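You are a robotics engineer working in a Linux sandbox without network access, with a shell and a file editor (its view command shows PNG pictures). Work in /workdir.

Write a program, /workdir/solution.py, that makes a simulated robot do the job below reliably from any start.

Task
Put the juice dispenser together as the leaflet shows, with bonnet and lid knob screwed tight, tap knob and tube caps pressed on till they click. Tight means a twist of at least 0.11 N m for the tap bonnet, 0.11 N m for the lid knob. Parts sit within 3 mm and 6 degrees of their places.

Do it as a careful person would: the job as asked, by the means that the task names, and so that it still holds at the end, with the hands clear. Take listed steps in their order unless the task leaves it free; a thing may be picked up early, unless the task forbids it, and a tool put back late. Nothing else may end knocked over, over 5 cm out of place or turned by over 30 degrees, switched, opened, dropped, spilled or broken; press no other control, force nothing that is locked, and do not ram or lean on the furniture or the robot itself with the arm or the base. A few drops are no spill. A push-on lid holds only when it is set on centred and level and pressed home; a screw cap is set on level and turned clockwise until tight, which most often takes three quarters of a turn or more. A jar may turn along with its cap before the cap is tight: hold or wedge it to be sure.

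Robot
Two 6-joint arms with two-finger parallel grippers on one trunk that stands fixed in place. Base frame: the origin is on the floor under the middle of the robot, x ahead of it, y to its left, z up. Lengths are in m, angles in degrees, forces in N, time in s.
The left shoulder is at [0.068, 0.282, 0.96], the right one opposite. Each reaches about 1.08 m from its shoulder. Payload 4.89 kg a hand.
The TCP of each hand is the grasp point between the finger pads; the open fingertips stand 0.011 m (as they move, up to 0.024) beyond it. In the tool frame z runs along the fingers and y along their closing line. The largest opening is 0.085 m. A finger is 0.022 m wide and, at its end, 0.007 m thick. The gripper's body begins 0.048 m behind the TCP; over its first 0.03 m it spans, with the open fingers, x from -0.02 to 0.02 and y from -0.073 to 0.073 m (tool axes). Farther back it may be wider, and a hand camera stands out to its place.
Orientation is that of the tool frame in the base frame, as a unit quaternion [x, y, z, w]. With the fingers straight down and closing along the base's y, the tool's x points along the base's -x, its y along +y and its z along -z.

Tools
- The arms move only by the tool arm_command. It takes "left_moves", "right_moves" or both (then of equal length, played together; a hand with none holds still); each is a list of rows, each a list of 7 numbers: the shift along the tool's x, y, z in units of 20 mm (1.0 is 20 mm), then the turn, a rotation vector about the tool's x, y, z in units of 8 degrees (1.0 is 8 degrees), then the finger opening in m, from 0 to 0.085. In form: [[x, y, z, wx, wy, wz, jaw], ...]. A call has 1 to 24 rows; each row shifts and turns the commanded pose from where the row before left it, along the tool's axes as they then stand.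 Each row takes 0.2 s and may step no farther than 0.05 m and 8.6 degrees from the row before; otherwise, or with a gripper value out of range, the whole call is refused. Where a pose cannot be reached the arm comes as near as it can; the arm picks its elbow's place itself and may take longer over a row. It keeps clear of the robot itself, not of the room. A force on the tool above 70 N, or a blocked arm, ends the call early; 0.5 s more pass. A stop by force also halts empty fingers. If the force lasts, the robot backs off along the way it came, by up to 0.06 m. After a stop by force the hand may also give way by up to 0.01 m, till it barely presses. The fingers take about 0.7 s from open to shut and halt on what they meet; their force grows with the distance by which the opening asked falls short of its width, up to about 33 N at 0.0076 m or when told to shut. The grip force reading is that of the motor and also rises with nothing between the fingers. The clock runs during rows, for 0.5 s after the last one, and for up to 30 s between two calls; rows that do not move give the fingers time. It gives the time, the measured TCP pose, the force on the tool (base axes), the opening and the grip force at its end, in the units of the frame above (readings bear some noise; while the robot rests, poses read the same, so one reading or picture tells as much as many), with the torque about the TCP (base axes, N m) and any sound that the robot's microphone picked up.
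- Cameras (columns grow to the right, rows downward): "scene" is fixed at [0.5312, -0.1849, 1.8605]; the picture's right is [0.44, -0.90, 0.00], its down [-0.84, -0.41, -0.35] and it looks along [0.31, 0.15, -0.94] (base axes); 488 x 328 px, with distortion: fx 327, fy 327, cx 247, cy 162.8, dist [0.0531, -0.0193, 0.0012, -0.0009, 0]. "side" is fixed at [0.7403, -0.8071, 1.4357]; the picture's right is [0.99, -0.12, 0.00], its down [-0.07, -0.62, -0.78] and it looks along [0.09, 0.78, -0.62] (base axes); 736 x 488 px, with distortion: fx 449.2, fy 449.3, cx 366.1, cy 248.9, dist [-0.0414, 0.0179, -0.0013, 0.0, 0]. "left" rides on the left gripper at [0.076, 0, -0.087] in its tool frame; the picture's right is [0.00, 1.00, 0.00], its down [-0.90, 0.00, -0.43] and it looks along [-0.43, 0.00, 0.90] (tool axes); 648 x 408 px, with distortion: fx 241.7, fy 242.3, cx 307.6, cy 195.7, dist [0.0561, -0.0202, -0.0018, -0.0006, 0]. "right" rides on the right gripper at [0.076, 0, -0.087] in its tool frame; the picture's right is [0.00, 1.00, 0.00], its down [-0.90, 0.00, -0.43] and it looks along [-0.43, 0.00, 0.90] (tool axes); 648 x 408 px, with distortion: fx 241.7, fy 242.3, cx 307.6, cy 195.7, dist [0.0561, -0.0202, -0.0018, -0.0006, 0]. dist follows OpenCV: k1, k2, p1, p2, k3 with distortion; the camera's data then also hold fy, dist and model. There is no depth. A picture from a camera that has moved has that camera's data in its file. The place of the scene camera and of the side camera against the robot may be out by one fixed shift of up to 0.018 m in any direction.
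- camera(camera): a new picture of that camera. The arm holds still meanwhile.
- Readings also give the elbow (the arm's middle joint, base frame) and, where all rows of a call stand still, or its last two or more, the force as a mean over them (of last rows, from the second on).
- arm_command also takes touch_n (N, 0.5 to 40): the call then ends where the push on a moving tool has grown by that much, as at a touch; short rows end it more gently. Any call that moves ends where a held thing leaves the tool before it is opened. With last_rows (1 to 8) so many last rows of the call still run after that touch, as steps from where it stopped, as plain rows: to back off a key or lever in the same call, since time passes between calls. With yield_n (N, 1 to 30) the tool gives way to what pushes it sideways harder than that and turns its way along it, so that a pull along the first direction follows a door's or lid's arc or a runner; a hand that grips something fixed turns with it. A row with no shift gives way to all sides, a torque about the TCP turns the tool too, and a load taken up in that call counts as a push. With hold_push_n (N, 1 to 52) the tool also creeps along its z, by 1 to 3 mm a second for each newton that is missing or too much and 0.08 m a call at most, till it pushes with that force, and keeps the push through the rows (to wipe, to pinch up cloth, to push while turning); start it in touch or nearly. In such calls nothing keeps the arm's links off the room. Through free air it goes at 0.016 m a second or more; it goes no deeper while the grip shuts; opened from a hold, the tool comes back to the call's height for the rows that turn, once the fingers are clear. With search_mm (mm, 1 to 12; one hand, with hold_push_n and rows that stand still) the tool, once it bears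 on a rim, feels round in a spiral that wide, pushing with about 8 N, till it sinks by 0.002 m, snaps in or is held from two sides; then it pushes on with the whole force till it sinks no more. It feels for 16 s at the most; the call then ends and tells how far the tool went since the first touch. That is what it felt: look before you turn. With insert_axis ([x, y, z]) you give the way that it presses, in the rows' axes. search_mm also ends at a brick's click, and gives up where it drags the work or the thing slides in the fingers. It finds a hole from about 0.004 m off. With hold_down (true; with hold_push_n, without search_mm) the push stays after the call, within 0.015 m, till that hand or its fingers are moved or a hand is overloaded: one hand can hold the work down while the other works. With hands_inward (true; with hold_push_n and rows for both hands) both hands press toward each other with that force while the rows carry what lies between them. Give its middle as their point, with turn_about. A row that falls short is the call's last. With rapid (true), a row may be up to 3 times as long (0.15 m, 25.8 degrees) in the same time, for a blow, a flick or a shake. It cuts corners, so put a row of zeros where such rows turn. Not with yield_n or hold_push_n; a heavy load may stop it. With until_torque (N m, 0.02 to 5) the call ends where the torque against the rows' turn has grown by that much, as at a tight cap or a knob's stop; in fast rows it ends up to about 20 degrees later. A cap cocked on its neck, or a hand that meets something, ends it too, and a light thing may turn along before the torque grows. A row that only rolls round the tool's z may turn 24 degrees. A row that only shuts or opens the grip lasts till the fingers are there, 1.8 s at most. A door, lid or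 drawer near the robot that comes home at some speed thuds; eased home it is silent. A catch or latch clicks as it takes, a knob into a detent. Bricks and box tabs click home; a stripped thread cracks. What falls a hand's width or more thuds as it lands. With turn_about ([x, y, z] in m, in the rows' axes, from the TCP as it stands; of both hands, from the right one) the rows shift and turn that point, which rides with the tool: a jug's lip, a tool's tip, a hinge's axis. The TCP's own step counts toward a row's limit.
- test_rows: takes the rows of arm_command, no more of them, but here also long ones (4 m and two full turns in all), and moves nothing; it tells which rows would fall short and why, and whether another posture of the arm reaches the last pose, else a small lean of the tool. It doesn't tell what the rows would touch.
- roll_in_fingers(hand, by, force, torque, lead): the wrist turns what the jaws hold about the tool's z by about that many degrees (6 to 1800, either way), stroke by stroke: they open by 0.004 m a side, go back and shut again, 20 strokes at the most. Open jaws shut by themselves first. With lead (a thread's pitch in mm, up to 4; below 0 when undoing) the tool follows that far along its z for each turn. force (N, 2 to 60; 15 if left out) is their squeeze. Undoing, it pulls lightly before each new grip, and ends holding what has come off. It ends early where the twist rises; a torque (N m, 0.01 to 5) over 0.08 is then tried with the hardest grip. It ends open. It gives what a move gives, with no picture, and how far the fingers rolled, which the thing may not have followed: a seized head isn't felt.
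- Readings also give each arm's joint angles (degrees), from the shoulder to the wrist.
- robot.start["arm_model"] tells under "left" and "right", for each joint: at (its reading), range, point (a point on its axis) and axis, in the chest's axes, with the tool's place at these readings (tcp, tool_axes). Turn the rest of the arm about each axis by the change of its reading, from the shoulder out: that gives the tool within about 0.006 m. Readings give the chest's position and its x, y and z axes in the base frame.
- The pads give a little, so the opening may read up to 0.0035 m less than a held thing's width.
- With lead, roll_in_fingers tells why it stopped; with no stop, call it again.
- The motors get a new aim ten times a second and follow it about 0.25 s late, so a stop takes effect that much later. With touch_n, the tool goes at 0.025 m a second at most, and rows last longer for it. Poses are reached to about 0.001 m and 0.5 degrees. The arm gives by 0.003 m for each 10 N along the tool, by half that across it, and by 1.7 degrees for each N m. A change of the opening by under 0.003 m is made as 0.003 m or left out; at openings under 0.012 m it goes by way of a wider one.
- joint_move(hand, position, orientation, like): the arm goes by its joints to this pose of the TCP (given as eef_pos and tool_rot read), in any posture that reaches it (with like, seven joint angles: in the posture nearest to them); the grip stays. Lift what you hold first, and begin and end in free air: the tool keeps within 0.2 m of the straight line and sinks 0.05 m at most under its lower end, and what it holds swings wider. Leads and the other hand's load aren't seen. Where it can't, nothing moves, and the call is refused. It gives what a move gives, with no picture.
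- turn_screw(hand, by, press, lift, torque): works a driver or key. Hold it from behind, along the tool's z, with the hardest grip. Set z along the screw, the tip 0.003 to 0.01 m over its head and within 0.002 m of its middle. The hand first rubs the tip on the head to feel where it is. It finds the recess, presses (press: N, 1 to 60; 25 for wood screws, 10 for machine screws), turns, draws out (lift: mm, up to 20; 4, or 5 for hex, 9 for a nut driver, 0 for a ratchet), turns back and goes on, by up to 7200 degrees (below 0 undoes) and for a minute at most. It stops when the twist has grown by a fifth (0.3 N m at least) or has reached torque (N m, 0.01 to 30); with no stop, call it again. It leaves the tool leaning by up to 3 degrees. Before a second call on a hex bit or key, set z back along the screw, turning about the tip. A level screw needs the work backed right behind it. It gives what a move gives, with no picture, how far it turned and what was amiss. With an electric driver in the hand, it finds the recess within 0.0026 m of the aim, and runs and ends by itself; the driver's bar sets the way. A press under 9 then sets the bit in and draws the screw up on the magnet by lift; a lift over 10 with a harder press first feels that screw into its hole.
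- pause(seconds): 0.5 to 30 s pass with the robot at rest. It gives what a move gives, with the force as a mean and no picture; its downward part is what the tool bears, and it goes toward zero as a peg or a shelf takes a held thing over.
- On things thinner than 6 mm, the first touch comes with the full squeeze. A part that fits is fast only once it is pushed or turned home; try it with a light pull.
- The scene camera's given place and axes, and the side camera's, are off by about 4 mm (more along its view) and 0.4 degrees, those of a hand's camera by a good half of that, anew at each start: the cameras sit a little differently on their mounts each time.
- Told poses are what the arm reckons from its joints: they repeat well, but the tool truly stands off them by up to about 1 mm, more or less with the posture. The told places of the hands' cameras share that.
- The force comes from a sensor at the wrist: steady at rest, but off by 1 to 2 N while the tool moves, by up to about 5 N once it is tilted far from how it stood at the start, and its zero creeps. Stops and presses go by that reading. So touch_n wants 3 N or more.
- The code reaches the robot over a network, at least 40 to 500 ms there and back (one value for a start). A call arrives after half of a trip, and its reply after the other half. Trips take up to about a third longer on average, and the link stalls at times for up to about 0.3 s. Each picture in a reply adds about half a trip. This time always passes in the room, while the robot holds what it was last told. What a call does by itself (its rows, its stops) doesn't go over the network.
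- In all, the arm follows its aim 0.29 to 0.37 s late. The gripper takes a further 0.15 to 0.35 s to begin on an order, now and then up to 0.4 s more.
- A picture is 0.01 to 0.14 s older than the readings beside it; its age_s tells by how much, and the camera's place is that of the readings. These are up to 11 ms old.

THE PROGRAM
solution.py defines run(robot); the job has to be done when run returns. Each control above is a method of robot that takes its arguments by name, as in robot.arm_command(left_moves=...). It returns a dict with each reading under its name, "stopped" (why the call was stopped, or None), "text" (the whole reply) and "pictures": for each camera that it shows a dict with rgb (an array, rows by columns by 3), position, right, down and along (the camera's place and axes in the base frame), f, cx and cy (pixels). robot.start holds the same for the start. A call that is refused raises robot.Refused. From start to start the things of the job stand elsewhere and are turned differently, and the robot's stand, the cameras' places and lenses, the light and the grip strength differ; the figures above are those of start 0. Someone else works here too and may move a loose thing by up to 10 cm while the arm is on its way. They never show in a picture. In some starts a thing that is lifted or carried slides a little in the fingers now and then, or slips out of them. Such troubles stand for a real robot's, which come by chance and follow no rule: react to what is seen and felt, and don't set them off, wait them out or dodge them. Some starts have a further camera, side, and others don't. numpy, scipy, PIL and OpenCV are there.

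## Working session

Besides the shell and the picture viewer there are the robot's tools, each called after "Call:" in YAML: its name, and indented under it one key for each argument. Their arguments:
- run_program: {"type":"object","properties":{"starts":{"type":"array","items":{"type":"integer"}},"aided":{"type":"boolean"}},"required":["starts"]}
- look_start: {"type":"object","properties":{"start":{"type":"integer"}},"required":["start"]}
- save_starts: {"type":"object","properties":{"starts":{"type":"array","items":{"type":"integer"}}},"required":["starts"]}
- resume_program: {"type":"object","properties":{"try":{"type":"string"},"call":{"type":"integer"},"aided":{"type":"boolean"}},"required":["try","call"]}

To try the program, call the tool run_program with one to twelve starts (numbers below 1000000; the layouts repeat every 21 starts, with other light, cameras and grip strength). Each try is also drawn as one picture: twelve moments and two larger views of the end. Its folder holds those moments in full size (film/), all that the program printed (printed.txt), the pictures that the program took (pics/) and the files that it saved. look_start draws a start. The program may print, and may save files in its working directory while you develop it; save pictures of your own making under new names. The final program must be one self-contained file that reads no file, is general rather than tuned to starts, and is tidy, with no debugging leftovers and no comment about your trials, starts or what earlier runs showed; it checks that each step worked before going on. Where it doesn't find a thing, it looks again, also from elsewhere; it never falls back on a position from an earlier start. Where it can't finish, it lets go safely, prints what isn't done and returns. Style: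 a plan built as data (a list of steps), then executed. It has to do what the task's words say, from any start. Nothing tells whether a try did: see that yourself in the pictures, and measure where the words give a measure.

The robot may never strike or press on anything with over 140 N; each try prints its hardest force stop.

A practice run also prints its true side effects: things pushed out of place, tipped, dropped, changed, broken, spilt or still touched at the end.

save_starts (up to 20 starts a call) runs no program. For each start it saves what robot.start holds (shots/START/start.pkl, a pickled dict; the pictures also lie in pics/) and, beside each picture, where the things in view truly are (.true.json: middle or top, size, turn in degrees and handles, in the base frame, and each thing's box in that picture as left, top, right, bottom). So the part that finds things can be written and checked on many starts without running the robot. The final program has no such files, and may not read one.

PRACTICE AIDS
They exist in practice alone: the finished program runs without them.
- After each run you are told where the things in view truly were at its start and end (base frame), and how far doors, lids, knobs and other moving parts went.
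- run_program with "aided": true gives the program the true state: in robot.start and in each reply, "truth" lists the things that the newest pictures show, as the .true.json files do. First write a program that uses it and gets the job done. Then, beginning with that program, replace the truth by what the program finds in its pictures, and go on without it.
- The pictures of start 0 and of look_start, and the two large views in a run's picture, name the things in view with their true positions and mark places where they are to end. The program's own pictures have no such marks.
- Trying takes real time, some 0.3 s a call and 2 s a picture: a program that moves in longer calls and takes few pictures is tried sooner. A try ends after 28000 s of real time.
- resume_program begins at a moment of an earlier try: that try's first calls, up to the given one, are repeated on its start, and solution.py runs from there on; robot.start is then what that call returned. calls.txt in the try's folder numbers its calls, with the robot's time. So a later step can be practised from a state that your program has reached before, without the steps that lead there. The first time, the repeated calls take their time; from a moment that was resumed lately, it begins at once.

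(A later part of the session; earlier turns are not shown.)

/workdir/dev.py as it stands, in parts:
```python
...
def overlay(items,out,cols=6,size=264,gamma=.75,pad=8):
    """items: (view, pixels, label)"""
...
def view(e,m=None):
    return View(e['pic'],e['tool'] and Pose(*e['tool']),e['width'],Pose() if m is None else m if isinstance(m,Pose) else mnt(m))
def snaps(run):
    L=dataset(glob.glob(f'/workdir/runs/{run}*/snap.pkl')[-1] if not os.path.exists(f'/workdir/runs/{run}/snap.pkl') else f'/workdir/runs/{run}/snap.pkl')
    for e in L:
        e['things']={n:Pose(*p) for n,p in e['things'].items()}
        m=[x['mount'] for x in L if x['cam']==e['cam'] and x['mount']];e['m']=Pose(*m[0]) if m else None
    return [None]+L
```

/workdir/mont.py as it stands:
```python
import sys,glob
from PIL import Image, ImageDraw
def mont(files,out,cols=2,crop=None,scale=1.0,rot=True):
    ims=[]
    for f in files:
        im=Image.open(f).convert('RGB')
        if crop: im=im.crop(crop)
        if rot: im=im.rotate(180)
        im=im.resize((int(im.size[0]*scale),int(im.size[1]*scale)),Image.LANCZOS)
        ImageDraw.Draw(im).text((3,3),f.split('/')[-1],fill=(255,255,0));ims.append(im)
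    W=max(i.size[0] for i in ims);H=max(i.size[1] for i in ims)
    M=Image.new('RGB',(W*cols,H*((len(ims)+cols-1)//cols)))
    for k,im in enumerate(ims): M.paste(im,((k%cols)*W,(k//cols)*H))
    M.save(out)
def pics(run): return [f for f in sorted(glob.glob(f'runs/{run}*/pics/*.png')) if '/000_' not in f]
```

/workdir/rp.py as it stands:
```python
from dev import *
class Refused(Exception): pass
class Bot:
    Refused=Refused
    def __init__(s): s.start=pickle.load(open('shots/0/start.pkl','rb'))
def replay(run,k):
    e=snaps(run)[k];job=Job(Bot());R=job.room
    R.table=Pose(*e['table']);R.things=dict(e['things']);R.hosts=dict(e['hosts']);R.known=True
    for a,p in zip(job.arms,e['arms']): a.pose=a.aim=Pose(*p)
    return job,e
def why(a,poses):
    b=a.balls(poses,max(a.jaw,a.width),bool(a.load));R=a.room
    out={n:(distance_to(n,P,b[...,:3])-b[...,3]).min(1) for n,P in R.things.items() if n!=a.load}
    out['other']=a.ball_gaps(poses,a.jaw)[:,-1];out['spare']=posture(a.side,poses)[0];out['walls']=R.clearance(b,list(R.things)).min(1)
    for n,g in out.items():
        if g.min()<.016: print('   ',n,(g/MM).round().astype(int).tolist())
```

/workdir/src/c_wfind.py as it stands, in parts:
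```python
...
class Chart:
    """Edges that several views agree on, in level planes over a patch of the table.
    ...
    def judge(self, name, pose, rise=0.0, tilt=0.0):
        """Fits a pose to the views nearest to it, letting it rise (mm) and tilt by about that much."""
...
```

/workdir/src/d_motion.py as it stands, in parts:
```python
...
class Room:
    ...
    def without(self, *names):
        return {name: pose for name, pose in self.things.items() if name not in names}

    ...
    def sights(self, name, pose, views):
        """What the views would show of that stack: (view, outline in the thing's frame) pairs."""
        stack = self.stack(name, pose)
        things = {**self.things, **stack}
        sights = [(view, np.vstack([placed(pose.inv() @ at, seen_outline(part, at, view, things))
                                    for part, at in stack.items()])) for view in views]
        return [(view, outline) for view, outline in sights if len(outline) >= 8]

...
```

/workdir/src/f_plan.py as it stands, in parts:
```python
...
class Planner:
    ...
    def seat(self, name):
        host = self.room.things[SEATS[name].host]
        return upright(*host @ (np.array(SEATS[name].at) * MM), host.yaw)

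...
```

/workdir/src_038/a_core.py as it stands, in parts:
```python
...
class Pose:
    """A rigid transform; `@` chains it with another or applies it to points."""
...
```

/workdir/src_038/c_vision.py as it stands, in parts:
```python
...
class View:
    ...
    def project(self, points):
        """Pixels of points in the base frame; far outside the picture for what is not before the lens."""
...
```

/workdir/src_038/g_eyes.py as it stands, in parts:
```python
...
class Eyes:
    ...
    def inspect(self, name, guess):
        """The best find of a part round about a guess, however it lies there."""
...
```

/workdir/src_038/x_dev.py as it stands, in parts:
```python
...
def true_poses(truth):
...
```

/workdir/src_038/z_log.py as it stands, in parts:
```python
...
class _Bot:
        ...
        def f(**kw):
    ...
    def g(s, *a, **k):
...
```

Call:
run_program:
  starts: [3,4,5,6,7,8,9,10]
  aided: true

```text
start 3: the program ran to its end; ended at 3110 s after 1069 calls; force stops 0; side effects: none; picture: runs/040_start3/film.png
truly, at the start (base frame, m): juice dispenser stand middle [0.795, 0.14, 0.803], turned -73.0 degrees; drip pan middle [0.909, -0.278, 0.75], turned 129.0 degrees; drip grate middle [0.698, -0.102, 0.756], turned 109.0 degrees; juice tank middle [0.805, 0.352, 0.807], turned -80.0 degrees; tap plunger middle [0.622, 0.389, 0.769], turned -119.0 degrees; ice tube middle [0.723, 0.662, 0.796], turned 56.0 degrees; fruit infuser middle [1.011, 0.412, 0.796], turned 33.0 degrees; tank lid middle [0.868, -0.081, 0.759], turned -117.0 degrees; tap bonnet middle [0.588, 0.441, 0.748], turned 86.0 degrees; tap knob middle [0.673, 0.479, 0.753], turned 53.0 degrees; ice tube cap middle [0.821, 0.582, 0.747], turned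 131.0 degrees; fruit infuser cap middle [0.564, 0.609, 0.747], turned 144.0 degrees; lid knob middle [0.766, -0.252, 0.754], turned -93.0 degrees
truly, at the end (base frame, m): juice dispenser stand middle [0.795, 0.14, 0.803], turned -73.0 degrees; drip pan middle [0.909, -0.278, 0.75], turned 129.0 degrees; drip grate middle [0.698, -0.102, 0.756], turned 109.0 degrees; juice tank middle [0.806, 0.143, 0.919], turned -73.0 degrees; tap plunger middle [0.622, 0.389, 0.769], turned -119.0 degrees; ice tube middle [0.723, 0.662, 0.796], turned 56.0 degrees; fruit infuser middle [1.011, 0.412, 0.796], turned 33.0 degrees; tank lid middle [0.966, 0.016, 0.759], turned -125.0 degrees; tap bonnet middle [0.588, 0.441, 0.748], turned 86.0 degrees; tap knob middle [0.673, 0.479, 0.753], turned 53.0 degrees; ice tube cap middle [0.821, 0.582, 0.747], turned 131.0 degrees; fruit infuser cap middle [0.564, 0.609, 0.747], turned 144.0 degrees; lid knob middle [0.766, -0.252, 0.754], turned -93.0 degrees
Trying to place the lid: the lid slipped out of the fingers
Trying to place the lid: no hand can get at the lid
Trying to place the lid: the lid is not to be seen
Trying to place the lid: no hand can get at the lid
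Trying to place the lid: no hand can get at the lid
Trying to place the lid: no hand can get at the lid
Trying to place the lid: no hand can get at the lid
Not done: place the lid

start 4: the program ran to its end; ended at 3309 s after 1097 calls; force stops 0; side effects: jd lid on the floor; picture: runs/040_start4/film.png
truly, at the start (base frame, m): juice dispenser stand middle [0.951, 0.032, 0.803], turned 92.0 degrees; drip pan middle [0.671, 0.019, 0.75], turned 107.0 degrees; drip grate middle [0.76, -0.365, 0.756], turned -80.0 degrees; juice tank middle [0.954, 0.249, 0.807], turned 94.0 degrees; tap plunger middle [0.696, -0.218, 0.769], turned -168.0 degrees; ice tube middle [0.797, 0.321, 0.796], turned 166.0 degrees; fruit infuser middle [0.725, 0.369, 0.796], turned -58.0 degrees; tank lid middle [0.884, -0.204, 0.759], turned -86.0 degrees; tap bonnet middle [0.763, 0.051, 0.748], turned 65.0 degrees; tap knob middle [0.884, 0.46, 0.753], turned 116.0 degrees; ice tube cap middle [0.678, 0.522, 0.747], turned -18.0 degrees; fruit infuser cap middle [0.807, 0.404, 0.747], turned 176.0 degrees; lid knob middle [0.743, -0.12, 0.754], turned 179.0 degrees
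truly, at the end (base frame, m): juice dispenser stand middle [0.784, 0.081, 0.803], turned 90.0 degrees; drip pan middle [0.722, 0.249, 0.75], turned 92.0 degrees; drip grate middle [0.76, -0.365, 0.756], turned -80.0 degrees; juice tank middle [0.772, 0.082, 0.919], turned 90.0 degrees; tap plunger middle [0.688, -0.229, 0.769], turned -157.0 degrees; ice tube middle [0.797, 0.321, 0.796], turned 166.0 degrees; fruit infuser middle [0.725, 0.369, 0.796], turned -58.0 degrees; tank lid middle [0.43, -0.161, 0.019], turned -149.0 degrees; tap bonnet middle [0.693, -0.096, 0.748], turned 24.0 degrees; tap knob middle [0.884, 0.46, 0.753], turned 116.0 degrees; ice tube cap middle [0.678, 0.522, 0.747], turned -18.0 degrees; fruit infuser cap middle [0.807, 0.404, 0.747], turned 176.0 degrees; lid knob middle [0.712, -0.203, 0.754], turned 99.0 degrees
Trying to place the lid: the lid slipped out of the fingers
Trying to place the lid: no hand can get at the lid
Trying to place the lid: no hand can get at the lid
Trying to place the lid: no hand can get at the lid
Trying to place the lid: no hand can get at the lid
Trying to place the lid: no hand can get at the lid
Trying to place the lid: no hand can get at the lid
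Not done: place the lid

start 5: the program ran to its end; ended at 467 s after 203 calls; force stops 0; side effects: none; picture: runs/040_start5/film.png
truly, at the start (base frame, m): juice dispenser stand middle [0.787, 0.143, 0.803], turned -91.0 degrees; drip pan middle [0.659, -0.105, 0.75], turned -150.0 degrees; drip grate middle [0.764, -0.227, 0.756], turned -164.0 degrees; juice tank middle [0.772, 0.346, 0.807], turned -93.0 degrees; tap plunger middle [0.624, 0.042, 0.769], turned -25.0 degrees; ice tube middle [0.923, 0.5, 0.796], turned -125.0 degrees; fruit infuser middle [0.665, 0.492, 0.796], turned -172.0 degrees; tank lid middle [0.83, -0.062, 0.759], turned -91.0 degrees; tap bonnet middle [0.616, 0.357, 0.748], turned -5.0 degrees; tap knob middle [0.96, 0.416, 0.753], turned 130.0 degrees; ice tube cap middle [0.603, 0.562, 0.747], turned -147.0 degrees; fruit infuser cap middle [0.848, 0.614, 0.747], turned -94.0 degrees; lid knob middle [0.744, -0.309, 0.754], turned -22.0 degrees
truly, at the end (base frame, m): juice dispenser stand middle [0.787, 0.143, 0.803], turned -91.0 degrees; drip pan middle [0.659, -0.105, 0.75], turned -150.0 degrees; drip grate middle [0.764, -0.227, 0.756], turned -164.0 degrees; juice tank middle [0.799, 0.142, 0.919], turned -91.0 degrees; tap plunger middle [0.624, 0.042, 0.769], turned -25.0 degrees; ice tube middle [0.923, 0.5, 0.796], turned -125.0 degrees; fruit infuser middle [0.665, 0.492, 0.796], turned -172.0 degrees; tank lid middle [0.831, 0.141, 0.998], turned -124.0 degrees; tap bonnet middle [0.616, 0.357, 0.748], turned -5.0 degrees; tap knob middle [0.96, 0.416, 0.753], turned 130.0 degrees; ice tube cap middle [0.603, 0.562, 0.747], turned -147.0 degrees; fruit infuser cap middle [0.848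, 0.614, 0.747], turned -94.0 degrees; lid knob middle [0.744, -0.309, 0.754], turned -22.0 degrees
Trying to place the tank: the tank is not where it was
Trying to place the lid: the lid slipped out of the fingers
The dispenser is put together.

start 6: the program ran to its end; ended at 825 s after 359 calls; force stops 0; side effects: none; picture: runs/040_start6/film.png
truly, at the start (base frame, m): juice dispenser stand middle [0.8, -0.079, 0.803], turned -96.0 degrees; drip pan middle [0.657, -0.236, 0.75], turned 86.0 degrees; drip grate middle [0.652, -0.396, 0.756], turned -148.0 degrees; juice tank middle [0.865, 0.124, 0.807], turned -94.0 degrees; tap plunger middle [1.013, 0.002, 0.769], turned -140.0 degrees; ice tube middle [1.002, -0.127, 0.796], turned -6.0 degrees; fruit infuser middle [0.803, 0.429, 0.796], turned -144.0 degrees; tank lid middle [0.835, -0.274, 0.759], turned -101.0 degrees; tap bonnet middle [0.722, 0.259, 0.748], turned -91.0 degrees; tap knob middle [0.732, 0.313, 0.753], turned -8.0 degrees; ice tube cap middle [0.937, 0.249, 0.747], turned 38.0 degrees; fruit infuser cap middle [0.705, 0.082, 0.747], turned -158.0 degrees; lid knob middle [0.783, -0.416, 0.754], turned -47.0 degrees
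truly, at the end (base frame, m): juice dispenser stand middle [0.78, -0.089, 0.803], turned -96.0 degrees; drip pan middle [0.611, -0.264, 0.75], turned 86.0 degrees; drip grate middle [0.652, -0.396, 0.756], turned -148.0 degrees; juice tank middle [0.792, -0.088, 0.919], turned -96.0 degrees; tap plunger middle [1.013, 0.002, 0.769], turned -140.0 degrees; ice tube middle [1.002, -0.127, 0.796], turned -6.0 degrees; fruit infuser middle [0.803, 0.429, 0.796], turned -144.0 degrees; tank lid middle [0.825, -0.092, 0.998], turned 77.0 degrees; tap bonnet middle [0.722, 0.259, 0.748], turned -91.0 degrees; tap knob middle [0.732, 0.313, 0.753], turned -8.0 degrees; ice tube cap middle [0.937, 0.249, 0.747], turned 38.0 degrees; fruit infuser cap middle [0.705, 0.082, 0.747], turned -158.0 degrees; lid knob middle [0.783, -0.416, 0.754], turned -47.0 degrees
Trying to place the lid: the lid slipped out of the fingers
Trying to place the lid: the lid slipped out of the fingers
Trying to place the lid: the lid slipped out of the fingers
The dispenser is put together.

start 7: the program ran to its end; ended at 2802 s after 996 calls; force stops 0; side effects: jd lid on the floor; picture: runs/040_start7/film.png
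truly, at the start (base frame, m): juice dispenser stand middle [0.814, -0.083, 0.803], turned -105.0 degrees; drip pan middle [0.65, -0.261, 0.75], turned -79.0 degrees; drip grate middle [0.727, -0.457, 0.756], turned -9.0 degrees; juice tank middle [0.822, 0.123, 0.807], turned -100.0 degrees; tap plunger middle [0.804, 0.33, 0.769], turned 109.0 degrees; ice tube middle [0.945, 0.289, 0.796], turned 76.0 degrees; fruit infuser middle [0.994, 0.135, 0.796], turned -147.0 degrees; tank lid middle [0.827, -0.318, 0.759], turned -165.0 degrees; tap bonnet middle [0.678, 0.201, 0.748], turned -156.0 degrees; tap knob middle [0.645, -0.077, 0.753], turned 82.0 degrees; ice tube cap middle [0.646, 0.12, 0.747], turned -60.0 degrees; fruit infuser cap middle [0.768, 0.262, 0.747], turned 149.0 degrees; lid knob middle [0.565, -0.311, 0.754], turned 89.0 degrees
truly, at the end (base frame, m): juice dispenser stand middle [0.784, -0.086, 0.803], turned -105.0 degrees; drip pan middle [0.635, -0.298, 0.75], turned -103.0 degrees; drip grate middle [0.727, -0.457, 0.756], turned -9.0 degrees; juice tank middle [0.795, -0.087, 0.919], turned -107.0 degrees; tap plunger middle [0.804, 0.33, 0.769], turned 109.0 degrees; ice tube middle [0.945, 0.289, 0.796], turned 76.0 degrees; fruit infuser middle [0.994, 0.135, 0.796], turned -147.0 degrees; tank lid middle [0.943, -0.133, 0.019], turned 66.0 degrees; tap bonnet middle [0.678, 0.201, 0.748], turned -156.0 degrees; tap knob middle [0.722, 0.079, 0.753], turned 121.0 degrees; ice tube cap middle [0.646, 0.12, 0.747], turned -60.0 degrees; fruit infuser cap middle [0.768, 0.262, 0.747], turned 149.0 degrees; lid knob middle [0.563, -0.311, 0.754], turned 93.0 degrees
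Trying to place the lid: the lid slipped out of the fingers
Trying to place the lid: the lid is not where it was
Trying to place the lid: there is no free place for the lid
Trying to place the lid: no hand can get at the lid
Trying to place the lid: no hand can get at the lid
Trying to place the lid: there is no free place for the lid
Trying to place the lid: no hand can get at the lid
Not done: place the lid

start 8: the program ran to its end; ended at 5001 s after 1535 calls; force stops 0; side effects: jd plunger on the floor; picture: runs/040_start8/film.png
truly, at the start (base frame, m): juice dispenser stand middle [0.814, 0.257, 0.803], turned -79.0 degrees; drip pan middle [0.71, 0.029, 0.75], turned 46.0 degrees; drip grate middle [0.756, -0.13, 0.756], turned 23.0 degrees; juice tank middle [0.853, 0.481, 0.807], turned 97.0 degrees; tap plunger middle [0.638, 0.285, 0.769], turned -36.0 degrees; ice tube middle [0.571, 0.526, 0.796], turned -37.0 degrees; fruit infuser middle [0.635, 0.47, 0.796], turned -93.0 degrees; tank lid middle [0.934, 0.037, 0.759], turned -64.0 degrees; tap bonnet middle [0.532, 0.677, 0.748], turned -79.0 degrees; tap knob middle [0.591, 0.666, 0.753], turned -54.0 degrees; ice tube cap middle [0.888, 0.702, 0.747], turned -22.0 degrees; fruit infuser cap middle [0.76, 0.629, 0.747], turned -138.0 degrees; lid knob middle [0.948, -0.177, 0.754], turned 159.0 degrees
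truly, at the end (base frame, m): juice dispenser stand middle [0.734, 0.155, 0.803], turned -76.0 degrees; drip pan middle [0.816, -0.28, 0.75], turned 101.0 degrees; drip grate middle [0.74, -0.19, 0.756], turned -40.0 degrees; juice tank middle [0.745, 0.157, 0.919], turned -76.0 degrees; tap plunger middle [1.033, -0.434, 0.01], turned -85.0 degrees; ice tube middle [0.571, 0.526, 0.796], turned -37.0 degrees; fruit infuser middle [0.635, 0.47, 0.796], turned -93.0 degrees; tank lid middle [0.748, -0.093, 0.759], turned 52.0 degrees; tap bonnet middle [0.532, 0.677, 0.748], turned -79.0 degrees; tap knob middle [0.591, 0.666, 0.753], turned -54.0 degrees; ice tube cap middle [0.888, 0.702, 0.747], turned -22.0 degrees; fruit infuser cap middle [0.76, 0.629, 0.747], turned -138.0 degrees; lid knob middle [0.948, -0.177, 0.754], turned 159.0 degrees
Trying to place the lid: the lid slipped out of the fingers
Trying to place the lid: no hand can get at the lid
Trying to place the lid: no hand can get at the lid
Trying to place the lid: no hand can get at the lid
Trying to place the lid: no hand can get at the lid

start 9: the program ran to its end; ended at 454 s after 227 calls; force stops 0; side effects: none; picture: runs/040_start9/film.png
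truly, at the start (base frame, m): juice dispenser stand middle [0.83, -0.052, 0.803], turned -107.0 degrees; drip pan middle [0.646, -0.216, 0.75], turned 112.0 degrees; drip grate middle [0.751, -0.244, 0.756], turned -102.0 degrees; juice tank middle [0.904, 0.167, 0.807], turned -110.0 degrees; tap plunger middle [0.753, 0.214, 0.769], turned -178.0 degrees; ice tube middle [1.027, 0.281, 0.796], turned 69.0 degrees; fruit infuser middle [0.787, 0.394, 0.796], turned -93.0 degrees; tank lid middle [0.884, -0.281, 0.759], turned -1.0 degrees; tap bonnet middle [0.847, 0.323, 0.748], turned 12.0 degrees; tap knob middle [1.071, 0.213, 0.753], turned 155.0 degrees; ice tube cap middle [0.859, 0.456, 0.747], turned 106.0 degrees; fruit infuser cap middle [0.923, 0.376, 0.747], turned 169.0 degrees; lid knob middle [0.758, -0.44, 0.754], turned 14.0 degrees
truly, at the end (base frame, m): juice dispenser stand middle [0.781, -0.083, 0.803], turned -104.0 degrees; drip pan middle [0.646, -0.216, 0.75], turned 112.0 degrees; drip grate middle [0.751, -0.244, 0.756], turned -102.0 degrees; juice tank middle [0.791, -0.085, 0.919], turned -103.0 degrees; tap plunger middle [0.753, 0.214, 0.769], turned -178.0 degrees; ice tube middle [1.027, 0.281, 0.796], turned 69.0 degrees; fruit infuser middle [0.787, 0.394, 0.796], turned -93.0 degrees; tank lid middle [0.821, -0.093, 0.998], turned 7.0 degrees; tap bonnet middle [0.847, 0.323, 0.748], turned 12.0 degrees; tap knob middle [1.071, 0.213, 0.753], turned 155.0 degrees; ice tube cap middle [0.859, 0.456, 0.747], turned 106.0 degrees; fruit infuser cap middle [0.923, 0.376, 0.747], turned 169.0 degrees; lid knob middle [0.758, -0.44, 0.754], turned 14.0 degrees
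Trying to position the stand: the lid slipped out of the fingers
Trying to place the lid: the lid slipped out of the fingers
The dispenser is put together.

start 10: the program ran to its end; ended at 2824 s after 880 calls; force stops 0; side effects: jd lid on the floor; picture: runs/040_start10/film.png
truly, at the start (base frame, m): juice dispenser stand middle [0.837, -0.068, 0.803], turned -92.0 degrees; drip pan middle [0.719, -0.24, 0.75], turned 9.0 degrees; drip grate middle [0.821, -0.497, 0.756], turned -92.0 degrees; juice tank middle [0.833, 0.124, 0.807], turned -99.0 degrees; tap plunger middle [0.803, 0.378, 0.769], turned -11.0 degrees; ice tube middle [0.842, 0.284, 0.796], turned 165.0 degrees; fruit infuser middle [0.972, 0.067, 0.796], turned -6.0 degrees; tank lid middle [0.858, -0.331, 0.759], turned 84.0 degrees; tap bonnet middle [0.935, 0.302, 0.748], turned 32.0 degrees; tap knob middle [0.754, 0.288, 0.753], turned -113.0 degrees; ice tube cap middle [0.652, 0.057, 0.747], turned -155.0 degrees; fruit infuser cap middle [0.655, 0.177, 0.747], turned -100.0 degrees; lid knob middle [0.673, -0.355, 0.754], turned 63.0 degrees
truly, at the end (base frame, m): juice dispenser stand middle [0.778, -0.089, 0.803], turned -90.0 degrees; drip pan middle [0.709, -0.262, 0.75], turned -8.0 degrees; drip grate middle [0.821, -0.497, 0.756], turned -92.0 degrees; juice tank middle [0.79, -0.09, 0.919], turned -87.0 degrees; tap plunger middle [0.803, 0.378, 0.769], turned -11.0 degrees; ice tube middle [0.842, 0.284, 0.796], turned 165.0 degrees; fruit infuser middle [0.972, 0.067, 0.796], turned -6.0 degrees; tank lid middle [0.228, 0.002, 0.061], turned 138.0 degrees; tap bonnet middle [0.935, 0.302, 0.748], turned 32.0 degrees; tap knob middle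 [0.754, 0.288, 0.753], turned -113.0 degrees; ice tube cap middle [0.652, 0.057, 0.747], turned -155.0 degrees; fruit infuser cap middle [0.655, 0.177, 0.747], turned -100.0 degrees; lid knob middle [0.673, -0.355, 0.754], turned 63.0 degrees
Trying to place the lid: the lid slipped out of the fingers
Trying to place the lid: the lid slipped out of the fingers
Trying to place the lid: the right arm met something on its way
Trying to place the lid: no hand can get at the lid
Trying to place the lid: no hand can get at the lid
Trying to place the lid: no hand can get at the lid
Trying to place the lid: no hand can get at the lid
Not done: place the lid
```

```bash
cd /workdir && for s in 3 4 5 6 7 8 9 10; do echo "== $s"; grep -E "FORCED|TROUBLE|CRASH|INSPECT|SURVEY .+" runs/040_start$s/log.txt | cut -c1-170 | head -14; done
```

```text
== 3
[76 p21 131] FORCED 0.14545756559404321 [0.942 0.058 1.046]
[77 p21 136] TROUBLE in send the lid slipped out of the fingers support 0.72 ([0.966, 0.016, 0.759], 161)
[135 p38 277]   INSPECT lid at [0.535 0.269 0.814]: m0.30 e1 err [-413.2  256.5   57.2] tilt 79.1/161
[152 p42 328]   INSPECT lid at [0.506 0.444 0.814]: m0.37 e30 err [-441.1  430.3   59. ] tilt 79.6/161
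[172 p46 424]   INSPECT lid at [0.95  0.061 0.74 ]: m0.25 e-14 err [-99.5 -31.4  54.6] tilt 53.3/161
[187 p50 458]   INSPECT lid at [0.837 0.153 0.979]: m0.28 e-10 err [-129.2  137.5  238.6] tilt 2.6/161
[206 p54 533]   INSPECT lid at [ 0.692 -0.128  0.74 ]: m0.29 e-3 err [-323.7 -109.5   54.9] tilt 63.8/161
[224 p58 596]   INSPECT lid at [0.713 0.115 0.74 ]: m0.33 e10 err [-294.2   88.8   63.9] tilt 75.8/161
[242 p62 658]   INSPECT lid at [0.875 0.028 0.74 ]: m0.33 e5 err [-52.7  40.9  66.5] tilt 64.7/161
[259 p66 713]   INSPECT lid at [0.962 0.19  0.74 ]: m0.31 e2 err [-47.  210.3  65.7] tilt 74.2/161
[277 p70 776]   INSPECT lid at [0.799 0.277 0.74 ]: m0.46 e19 err [-168.5  216.3   70.2] tilt 81.6/161
[277 p70 776] SURVEY lid err [-168.5  216.3   70.2] tilt 81.6/161
[277 p70 776] TROUBLE in set_aside no hand can get at the lid support 0.72 ([0.966, 0.016, 0.759], 161)
[334 p87 914]   INSPECT lid at [0.512 0.432 0.847]: m0.20 e-33 err [-414.3  430.5   87.4] tilt 80.9/161
== 4
[149 p34 300] FORCED 0.12840034559677807 [ 0.697 -0.017  1.045]
[150 p34 306] TROUBLE in send the lid slipped out of the fingers support 0.66 ([0.43, -0.161, 0.019], 0)
[210 p51 460]   INSPECT lid at [ 0.599 -0.309  0.813]: m0.34 e11 err [ 191.  -198.   796.8] tilt 80.5/0
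[229 p55 550]   INSPECT lid at [ 0.7   -0.016  0.741]: m0.28 e-5 err [180.3 186.1 797.5] tilt 85.4/0
[243 p59 582]   INSPECT lid at [0.74  0.081 0.979]: m0.28 e-4 err [ 260.   214.  1039.5] tilt 52.7/0
[263 p63 651]   INSPECT lid at [0.836 0.101 0.74 ]: m0.43 e23 err [472.8 210.6 796. ] tilt 76.0/0
[281 p67 717]   INSPECT lid at [0.741 0.211 0.74 ]: m0.46 e16 err [336.5 330.5 803.9] tilt 79.6/0
[299 p71 778]   INSPECT lid at [0.61  0.082 0.74 ]: m0.27 e-8 err [197.9 209.1 794.8] tilt 68.8/0
[320 p75 868]   INSPECT lid knob at [ 0.712 -0.203  0.768]: m0.63 e127 err [-0.1 -0.6 -1.7] tilt 180.0/180
[320 p75 868] SURVEY lid err [472.8 210.6 796. ] tilt 76.0/0; lid knob err [-0.1 -0.6 -1.7] tilt 180.0/180
[320 p75 868] TROUBLE in set_aside no hand can get at the lid support 0.66 ([0.43, -0.161, 0.019], 0)
[378 p92 1022]   INSPECT lid at [ 0.609 -0.37   0.816]: m0.19 e-50 err [ 198.5 -208.3  797.7] tilt 85.1/0
[397 p96 1110]   INSPECT lid at [0.884 0.05  0.81 ]: m0.28 e-9 err [470.5 252.7 804.7] tilt 75.2/0
[411 p100 1140]   INSPECT lid at [0.74  0.081 0.979]: m0.36 e7 err [ 249.7  198.3 1023.5] tilt 68.8/0
== 5
[45 p14 102] TROUBLE in spot the tank is not where it was support 0.10 ([0.76, 0.404, 0.807], 0)
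[147 p40 335] FORCED 0.09112521881688691 [0.831 0.142 1.067]
[148 p40 338] TROUBLE in send the lid slipped out of the fingers support 0.71 ([0.831, 0.141, 0.998], 0)
[202 p57 458]   INSPECT lid at [0.832 0.142 0.979]: m0.73 e229 err [0.7 0.4 0.2] tilt 0.1/0
== 6
[112 p28 195] FORCED 0.14331024431626668 [ 0.733 -0.194  1.043]
[113 p28 197] TROUBLE in send the lid slipped out of the fingers support 0.63 ([0.773, -0.261, 0.759], 0)
[174 p45 359]   INSPECT lid at [ 0.774 -0.261  0.74 ]: m0.72 e224 err [ 0.4  0.2 -0.1] tilt 0.0/0
[190 p49 392] FORCED 0.13980010375797453 [ 0.737 -0.2    1.043]
[191 p49 397] TROUBLE in send the lid slipped out of the fingers support 0.63 ([0.741, -0.216, 0.766], 6)
[253 p66 566]   INSPECT lid at [ 0.742 -0.213  0.748]: m0.70 e214 err [-0.1  0.6  0.5] tilt 6.5/6
[253 p66 566] SURVEY lid err [-0.1  0.6  0.5] tilt 6.5/6
[270 p70 607] TROUBLE in send the lid slipped out of the fingers support 0.74 ([0.741, -0.237, 0.765], 5)
[330 p87 766]   INSPECT lid at [ 0.743 -0.235  0.747]: m0.74 e233 err [0.4 0.3 0.2] tilt 5.5/5
[330 p87 766] SURVEY lid err [0.4 0.3 0.2] tilt 5.5/5
== 7
[113 p28 198] FORCED 0.10542816666907542 [ 0.764 -0.153  1.043]
[114 p28 204] TROUBLE in send the lid slipped out of the fingers support 0.61 ([0.871, -0.132, 0.047], 147)
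[176 p45 358]   INSPECT lid at [ 0.764 -0.152  0.74 ]: m0.52 e24 err [-118.3 -108.4  796.6] tilt 74.7/161
[191 p49 395]   INSPECT lid at [ 0.825 -0.097  0.979]: m0.33 e18 err [-117.5   37.4  972.5] tilt 0.2/161
[209 p53 456]   INSPECT lid at [ 0.729 -0.085  0.74 ]: m0.42 e39 err [-288.1   62.6  803.6] tilt 74.3/161
[228 p57 524]   INSPECT lid at [ 0.79  -0.222  0.74 ]: m0.44 e33 err [-142.9 -110.4  804.7] tilt 85.4/161
[246 p61 579]   INSPECT lid at [ 0.951 -0.131  0.74 ]: m0.26 e-19 err [-16.3 -66.1 794.8] tilt 52.9/161
[264 p65 642]   INSPECT lid at [0.86  0.029 0.74 ]: m0.49 e22 err [-97.  121.4 798.3] tilt 80.9/161
[264 p65 642] SURVEY lid err [-118.3 -108.4  796.6] tilt 74.7/161
[270 p66 666] TROUBLE in spot the lid is not where it was support 0.15 ([0.943, -0.133, 0.019], 161)
[329 p83 800]   INSPECT lid at [ 0.807 -0.239  0.811]: m0.37 e21 err [-114.4 -164.8  797.3] tilt 84.7/161
[345 p87 842]   INSPECT lid at [ 0.825 -0.097  0.979]: m0.30 e-0 err [-169.1  -12.1 1039.8] tilt 53.4/161
[362 p91 897]   INSPECT lid at [ 0.728 -0.08   0.74 ]: m0.49 e40 err [-294.2   23.4  803.4] tilt 74.3/161
[381 p95 966]   INSPECT lid at [ 0.789 -0.222  0.74 ]: m0.45 e34 err [-142.3 -107.1  798.1] tilt 84.8/161
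== 8
[148 p33 304] FORCED 0.1471666650743812 [0.776 0.032 1.046]
[149 p33 310] TROUBLE in send the lid slipped out of the fingers support 0.68 ([0.748, -0.093, 0.759], 161)
[208 p50 454]   INSPECT lid at [0.594 0.032 0.827]: m0.32 e8 err [-145.9  185.4   75.9] tilt 74.0/161
[228 p54 521]   INSPECT lid at [ 0.646 -0.158  0.813]: m0.31 e5 err [-58.3 -37.2  60.5] tilt 53.1/161
[248 p58 620]   INSPECT lid at [0.783 0.035 0.74 ]: m0.30 e0 err [  5.6 159.9  70.5] tilt 80.6/161
[260 p62 648]   INSPECT lid at [0.776 0.166 0.979]: m0.23 e-10 err [ 83.2 289.4 291.1] tilt 74.5/161
[280 p66 724]   INSPECT lid at [ 0.744 -0.092  0.74 ]: m0.31 e3 err [-73.5  -9.1  56.2] tilt 69.4/161
[298 p70 788]   INSPECT lid at [0.65  0.134 0.74 ]: m0.32 e8 err [-135.9  204.8   57.7] tilt 74.9/161
[315 p74 847]   INSPECT lid at [0.902 0.197 0.74 ]: m0.30 e0 err [130.4 339.3  69.1] tilt 75.3/161
[333 p78 913]   INSPECT lid at [0.744 0.292 0.74 ]: m0.61 e42 err [-15.1 337.7  69.8] tilt 80.8/161
[353 p82 1005]   INSPECT plunger at [ 0.711 -0.169  0.752]: m0.48 e54 err [-324.3  263.2  759.5] tilt 23.3/90
[373 p86 1078]   INSPECT plunger at [ 0.739 -0.23   0.768]: m0.41 e29 err [-295.1  246.1  751.2] tilt 100.9/90
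[394 p90 1157]   INSPECT plunger at [ 0.7   -0.029  0.74 ]: m0.34 e12 err [-314.6  410.2  738.4] tilt 102.3/90
[412 p94 1200]   INSPECT plunger at [0.654 0.136 0.868]: m0.50 e45 err [-378.5  569.2  892.2] tilt 0.6/90
== 9
[54 p16 101] TROUBLE in send the lid slipped out of the fingers support 0.66 ([0.83, -0.052, 0.803], 0)
[111 p33 233]   INSPECT lid at [ 0.691 -0.557  0.74 ]: m0.71 e219 err [-0.7  1.  -0.1] tilt 0.0/0
[170 p46 344] FORCED 0.10610119297476207 [ 0.822 -0.092  1.067]
[171 p46 347] TROUBLE in send the lid slipped out of the fingers support 0.70 ([0.821, -0.093, 0.998], 0)
[226 p63 447]   INSPECT lid at [ 0.823 -0.092  0.979]: m0.60 e157 err [-0.3  0.4  0.7] tilt 0.3/0
== 10
[95 p25 192] FORCED 0.15009326290508976 [ 0.742 -0.215  1.043]
[96 p25 199] TROUBLE in send the lid slipped out of the fingers support 0.66 ([0.72, -0.222, 0.778], 6)
[159 p42 382]   INSPECT lid at [ 0.72  -0.223  0.759]: m0.72 e227 err [-0.3  0.5 -0. ] tilt 5.5/6
[159 p42 382]   INSPECT pan at [ 0.819 -0.508  0.739]: m0.00 e0 err [ 110.2 -246.5   -1.5] yaw -84.9 tilt 3.9/0
[178 p46 483]   INSPECT pan at [ 0.566 -0.375  0.78 ]: m0.35 e21 err [-152.2 -112.3   29. ] yaw -87.2 tilt 92.4/0
[178 p46 483]   INSPECT pan at [ 0.719 -0.24   0.74 ]: m0.00 e0 err [10.2 22.3 -0.1] yaw 17.4 tilt 0.0/0
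[197 p50 558]   INSPECT pan at [ 0.692 -0.088  0.752]: m0.44 e66 err [-28.  171.6  10.8] yaw -82.0 tilt 11.1/0
[216 p54 639]   INSPECT pan at [ 0.822 -0.218  0.74 ]: m0.36 e24 err [108.4   0.1  30.1] yaw -87.2 tilt 90.4/0
[234 p58 700]   INSPECT pan at [ 0.952 -0.088  0.74 ]: m0.42 e68 err [215.6 198.8  27.3] yaw -86.3 tilt 67.8/0
[252 p62 775]   INSPECT pan at [0.823 0.042 0.74 ]: m0.34 e14 err [ 91.5 253.2  17.9] yaw 7.9 tilt 90.0/0
[252 p62 775] SURVEY lid err [-0.3  0.5 -0. ] tilt 5.5/6; pan err [-28.  171.6  10.8] yaw -82.0 tilt 11.1/0
[268 p66 817] FORCED 0.05285977314694526 [ 0.776 -0.09   1.048]
[269 p66 824] TROUBLE in send the lid slipped out of the fingers support 0.69 ([0.77, -0.093, 1.006], 0)
[270 p66 826] TROUBLE in clear_hands the right arm met something on its way support 0.69 ([0.77, -0.093, 1.006], 0)
```

```bash
cd /workdir && python3 -c "
from mont import *
fs=[sorted(glob.glob(f'runs/040_start{s}/pics/*_scene.png'),key=lambda f:int(f.split('/')[-1].split('_')[0]))[-1] for s in (3,8,7)]
mont(fs,'v/a.png',cols=3,scale=1,rot=False)
"
```

```text
(no output)
```

View /workdir/v/a.png

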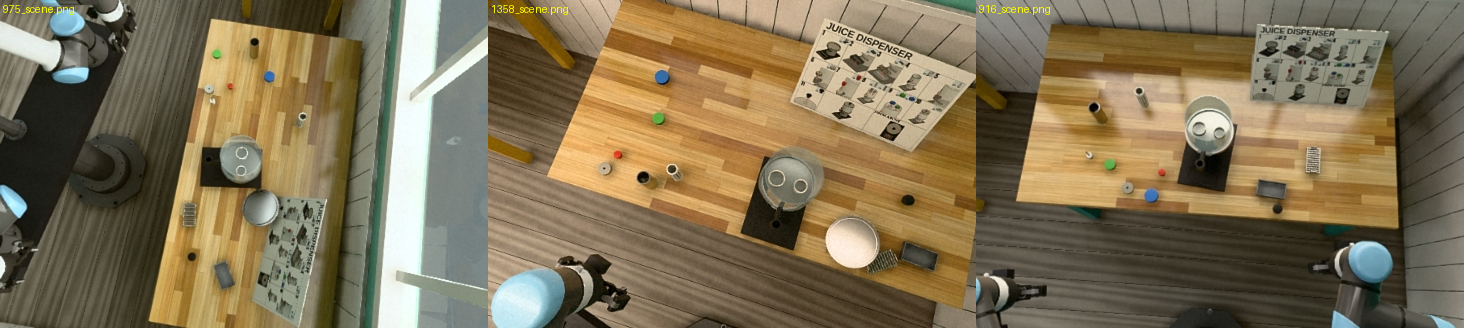

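```bash
cd /workdir && cp src_038/c_wfind.py src_038/e_grasps.py src/ && grep -A22 "FORCED 0.0528" runs/040_start10/log.txt | cut -c1-200; sed -n '266,276p' runs/040_start10/calls.txt; python3 - <<'E'
from dev import *
L=snaps('040_start10')
for k in (66,67,68):
    e=L[k];print(k,e['cam'],[ (t['centre'],t['tilt']) for t in e['truth'] if t['name']=='tank lid'],[a[0].round(3) for a in e['arms']])
Image.fromarray(np.hstack([cv2.resize(L[k]['pic']['rgb'],(600,400)) for k in (66,67)])).save('v/a.png')
E
```

```text
[268 p66 817] FORCED 0.05285977314694526 [ 0.776 -0.09   1.048]
[269 p66 824] TROUBLE in send the lid slipped out of the fingers support 0.69 ([0.77, -0.093, 1.006], 0)
[270 p66 826]     STOP stopped in row 3 (right hand): the held thing left the tool; the commanded pose 
[270 p66 826]       f [ 0.6  0.8 -0.2] tq 0.01 z 1.0573 stopped in row 3 (ri
[270 p66 826] TROUBLE in clear_hands the right arm met something on its way support 0.69 ([0.77, -0.093, 1.006], 0)
[272 p67 830]     watch UNKNOWN 12 ['pan 0.36', 'stand 0.49']
[310 p79 894]     standing stand 0.53 err [ 0.8  0.8 -0. ] yaw -0.2 tilt 0.0/0
[310 p79 894]     standing lid 0.31 err [ -98.  -264.  -247.1] tilt 0.0/0
[310 p79 894]     standing lid 0.28 err [ -34.8   -6.1 -247.1] tilt 0.0/0
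[310 p79 894]     lying lid: m0.42 e48 err [-176.6   39.3 -156.3] tilt 86.0/0 | m0.47 e44 err [-152.6  272.6 -156.1] tilt 84.6/0 | m0.42 e31 err [-150.4  275.  -175.3] tilt 85.4/0
[329 p83 982]     lying lid: m0.29 e-4 err [-146.7    9.4 -152.9] tilt 74.2/0 | m0.29 e-4 err [-144.3   13.1 -159.2] tilt 74.5/0 | m0.27 e-10 err [-138.7   19.  -173.3] tilt 69.5/0
[329 p83 982]   INSPECT lid at [ 0.575 -0.052  0.848]: m0.30 e-1 err [-139.    18.8 -173.6] tilt 70.0/0
[348 p87 1044]     lying lid: m0.25 e-15 err [-127.3  311.4 -165.3] tilt 85.2/0 | m0.24 e-17 err [-127.6  311.1 -159. ] tilt 85.6/0 | m0.22 e-33 err [-165.   252.5 -180.2] tilt 53.1/0
[348 p87 1044]   INSPECT lid at [0.599 0.182 0.848]: m0.26 e-13 err [-127.9  311.1 -158.8] tilt 85.7/0
[348 p87 1044]     lying lid: m0.42 e48 err [-176.6   39.3 -156.3] tilt 86.0/0 | m0.47 e44 err [-152.6  272.6 -156.1] tilt 84.6/0 | m0.42 e31 err [-150.4  275.  -175.3] tilt 85.4/0
[348 p87 1044]     standing lid 0.28 err [ -34.8   -6.1 -247.1] tilt 0.0/0
[348 p87 1044]   INSPECT lid at [ 0.774 -0.09   0.741]: m0.00 e0 err [   3.8    3.3 -245.6] tilt 1.2/0
[363 p91 1113]     lying lid: m0.31 e7 err [-2.9  1.  -1.3] tilt 4.4/0 | m0.31 e5 err [ 0.5  1.  -1.4] tilt 9.3/0 | m0.22 e-9 err [110.3  24.8  49.1] tilt 74.5/0
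[363 p91 1113]   INSPECT lid at [ 0.823 -0.088  0.979]: m0.36 e33 err [-2.3  1.  -0.8] tilt 3.4/0
[366 p91 1133]     TEXT heard: thud
[382 p95 1186]     lying lid: m0.39 e20 err [468.8 -28.  766. ] tilt 69.3/122 | m0.23 e-15 err [ 416.1 -109.8  762.3] tilt 85.2/122 | m0.24 e-20 err [ 396.5 -137.9  746.6] tilt 53.3/122
[382 p95 1186]   INSPECT lid at [ 0.692 -0.088  0.74 ]: m0.39 e20 err [468.9 -28.  765.8] tilt 69.3/122
[398 p99 1249]     lying lid: m0.57 e30 err [ 579.2 -176.8  756.1] tilt 80.9/122 | m0.53 e23 err [ 579.2 -178.8  768. ] tilt 80.6/122 | m0.48 e20 err [ 579.8 -179.   762. ] tilt 80.4/122
266 816.9 s pause
267 817.3 s camera
268 817.9 s camera
269 824.1 s arm_command
270 825.6 s arm_command
271 829.5 s arm_command
272 829.9 s camera
273 833.0 s arm_command
274 834.4 s pause
275 834.8 s camera
276 837.8 s arm_command
66 scene [([0.72, -0.222, 0.802], 6)] [array([0.35 , 0.387, 1.111]), array([ 0.72 , -0.219,  0.822])]
67 scene [([0.77, -0.093, 1.006], 0)] [array([0.35 , 0.387, 1.111]), array([ 0.35 , -0.389,  1.109])]
68 left [([0.77, -0.093, 1.006], 0)] [array([0.684, 0.299, 1.029]), array([ 0.35 , -0.389,  1.109])]
```

View /workdir/v/a.png

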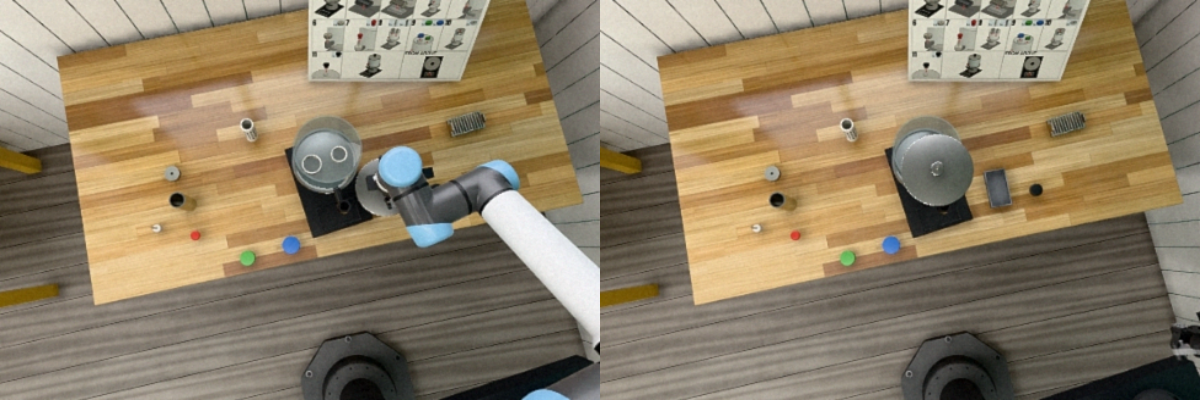

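```bash
cd /workdir && cat > t34.py <<'E'
from rp import *
L=snaps('040_start10');job,e=replay('040_start10',91);R=job.room;R.things.pop('lid',None)
views=[view(L[k],L[k]['m']) for k in range(88,92)]
T=true_poses(e['truth'])['lid'];print('true',T.p,[v.pose.p.round(3) for v in views])
job.eyes.close_views=lambda n:views
t=time.time();f=job.eyes.inspect('lid',job.planner.seat('lid'));print(f.pose.p,f.pose.tilt,f.merit,f.evidence,time.time()-t)
c=Chart(views,R,Pose(T.p),(.1,.1),R.without('lid'),False);g=c.judge('lid',T,3,3);print('from truth',g.pose.p,g.pose.tilt,g.merit,g.evidence)
overlay([(v,v.project(f.pose@o[:,:3]),'') for v,o in R.sights('lid',f.pose,views)],'v/a.png',cols=4,size=380)
E
python3 t34.py; grep -n "def fit_outline" -A42 src/c_vision.py
```

```text
true [ 0.77  -0.093  0.987] [array([ 0.841, -0.063,  1.167]), array([ 0.693, -0.164,  1.084]), array([0.744, 0.045, 1.085]), array([ 0.82 , -0.239,  1.083])]
[ 0.7689 -0.0922  0.9857] 2.8521573448840463 0.38080071356449924 40.72355963650762 2.304978609085083
from truth [ 0.7701 -0.0925  0.987 ] 0.27066902616549815 0.6300494196236708 170.96559936506148
161:def fit_outline(pose, sights, freedom, spreads=(2.0, 1.4, 1.0, 0.8, 0.7)):
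162-    """Moves a pose till its outlines, as (view, outline) pairs, lie on edges in the pictures.
163-
164-    `freedom` tells how far it may shift (mm) and turn about the base's axes. Gives the pose and
165-    how well the pictures bear it out (0 to 1).
166-    """
167-    change, support = np.zeros(6), []
168-    for spread in spreads:
169-        stiffness = np.diag(1 / (np.square(freedom) + 1e-8))
170-        pull, now, support = -stiffness @ change, nudged(pose, change), []
171-        for view, outline in sights:
172-            world = placed(now, outline)
173-            pixels, normals = view.trace(world)
174-            offset, clearness = view.edges(pixels, normals, spread)
175-            moved = view.project(world[:, :3] + 0.1 * MM * np.eye(3)[:, None]) - pixels
176-            shift = 10 * (moved * normals).sum(2).T
177-            slopes = np.c_[shift, np.radians(np.cross((world[:, :3] - now.p) / MM, shift))]
178-            weight = clearness / (1 + (offset / (0.6 * spread)) ** 2)
179-            stiffness += slopes.T @ (slopes * weight[:, None])
180-            pull += slopes.T @ (weight * offset)
181-            support.append(clearness * np.exp(-0.5 * (offset / 0.9) ** 2))
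182-        change += np.linalg.solve(stiffness, pull)
183-    return nudged(pose, change), float(np.concatenate(support).mean())
184-
185-
186-def shift_grid(reach, step):
187-    """Shifts out to `reach` (x, y, z), all in mm."""
188-    return np.array(list(product(*[np.arange(-(r // step), r // step + 1) * step for r in reach]))) * MM
189-
190-
191-def turn_grid(reach, steps):
192-    """Rotation vectors out to `reach` (x, y, z), in these steps."""
193-    return list(product(*[np.arange(-(r // step), r // step + 1) * step for r, step in zip(reach, steps)]))
194-
195-
196-def best_match(pose, sights, shifts, turns=((0, 0, 0),)):
197-    """Of these shifts and turns of a pose, the one whose outlines follow the pictures' edges best."""
198-    poses = [Pose(pose.p, rot(turn) @ pose.R) for turn in turns]
199-    scores = np.zeros((len(poses), len(shifts)))
200-    for (k, turned), (view, outline) in product(enumerate(poses), sights):
201-        world = placed(turned, outline)
202-        for some in np.array_split(world, 1 + len(world) * len(shifts) // 200000):
203-            grain = view.sample(view.grain, view.project(some[:, :3] + shifts[:, None]))
```

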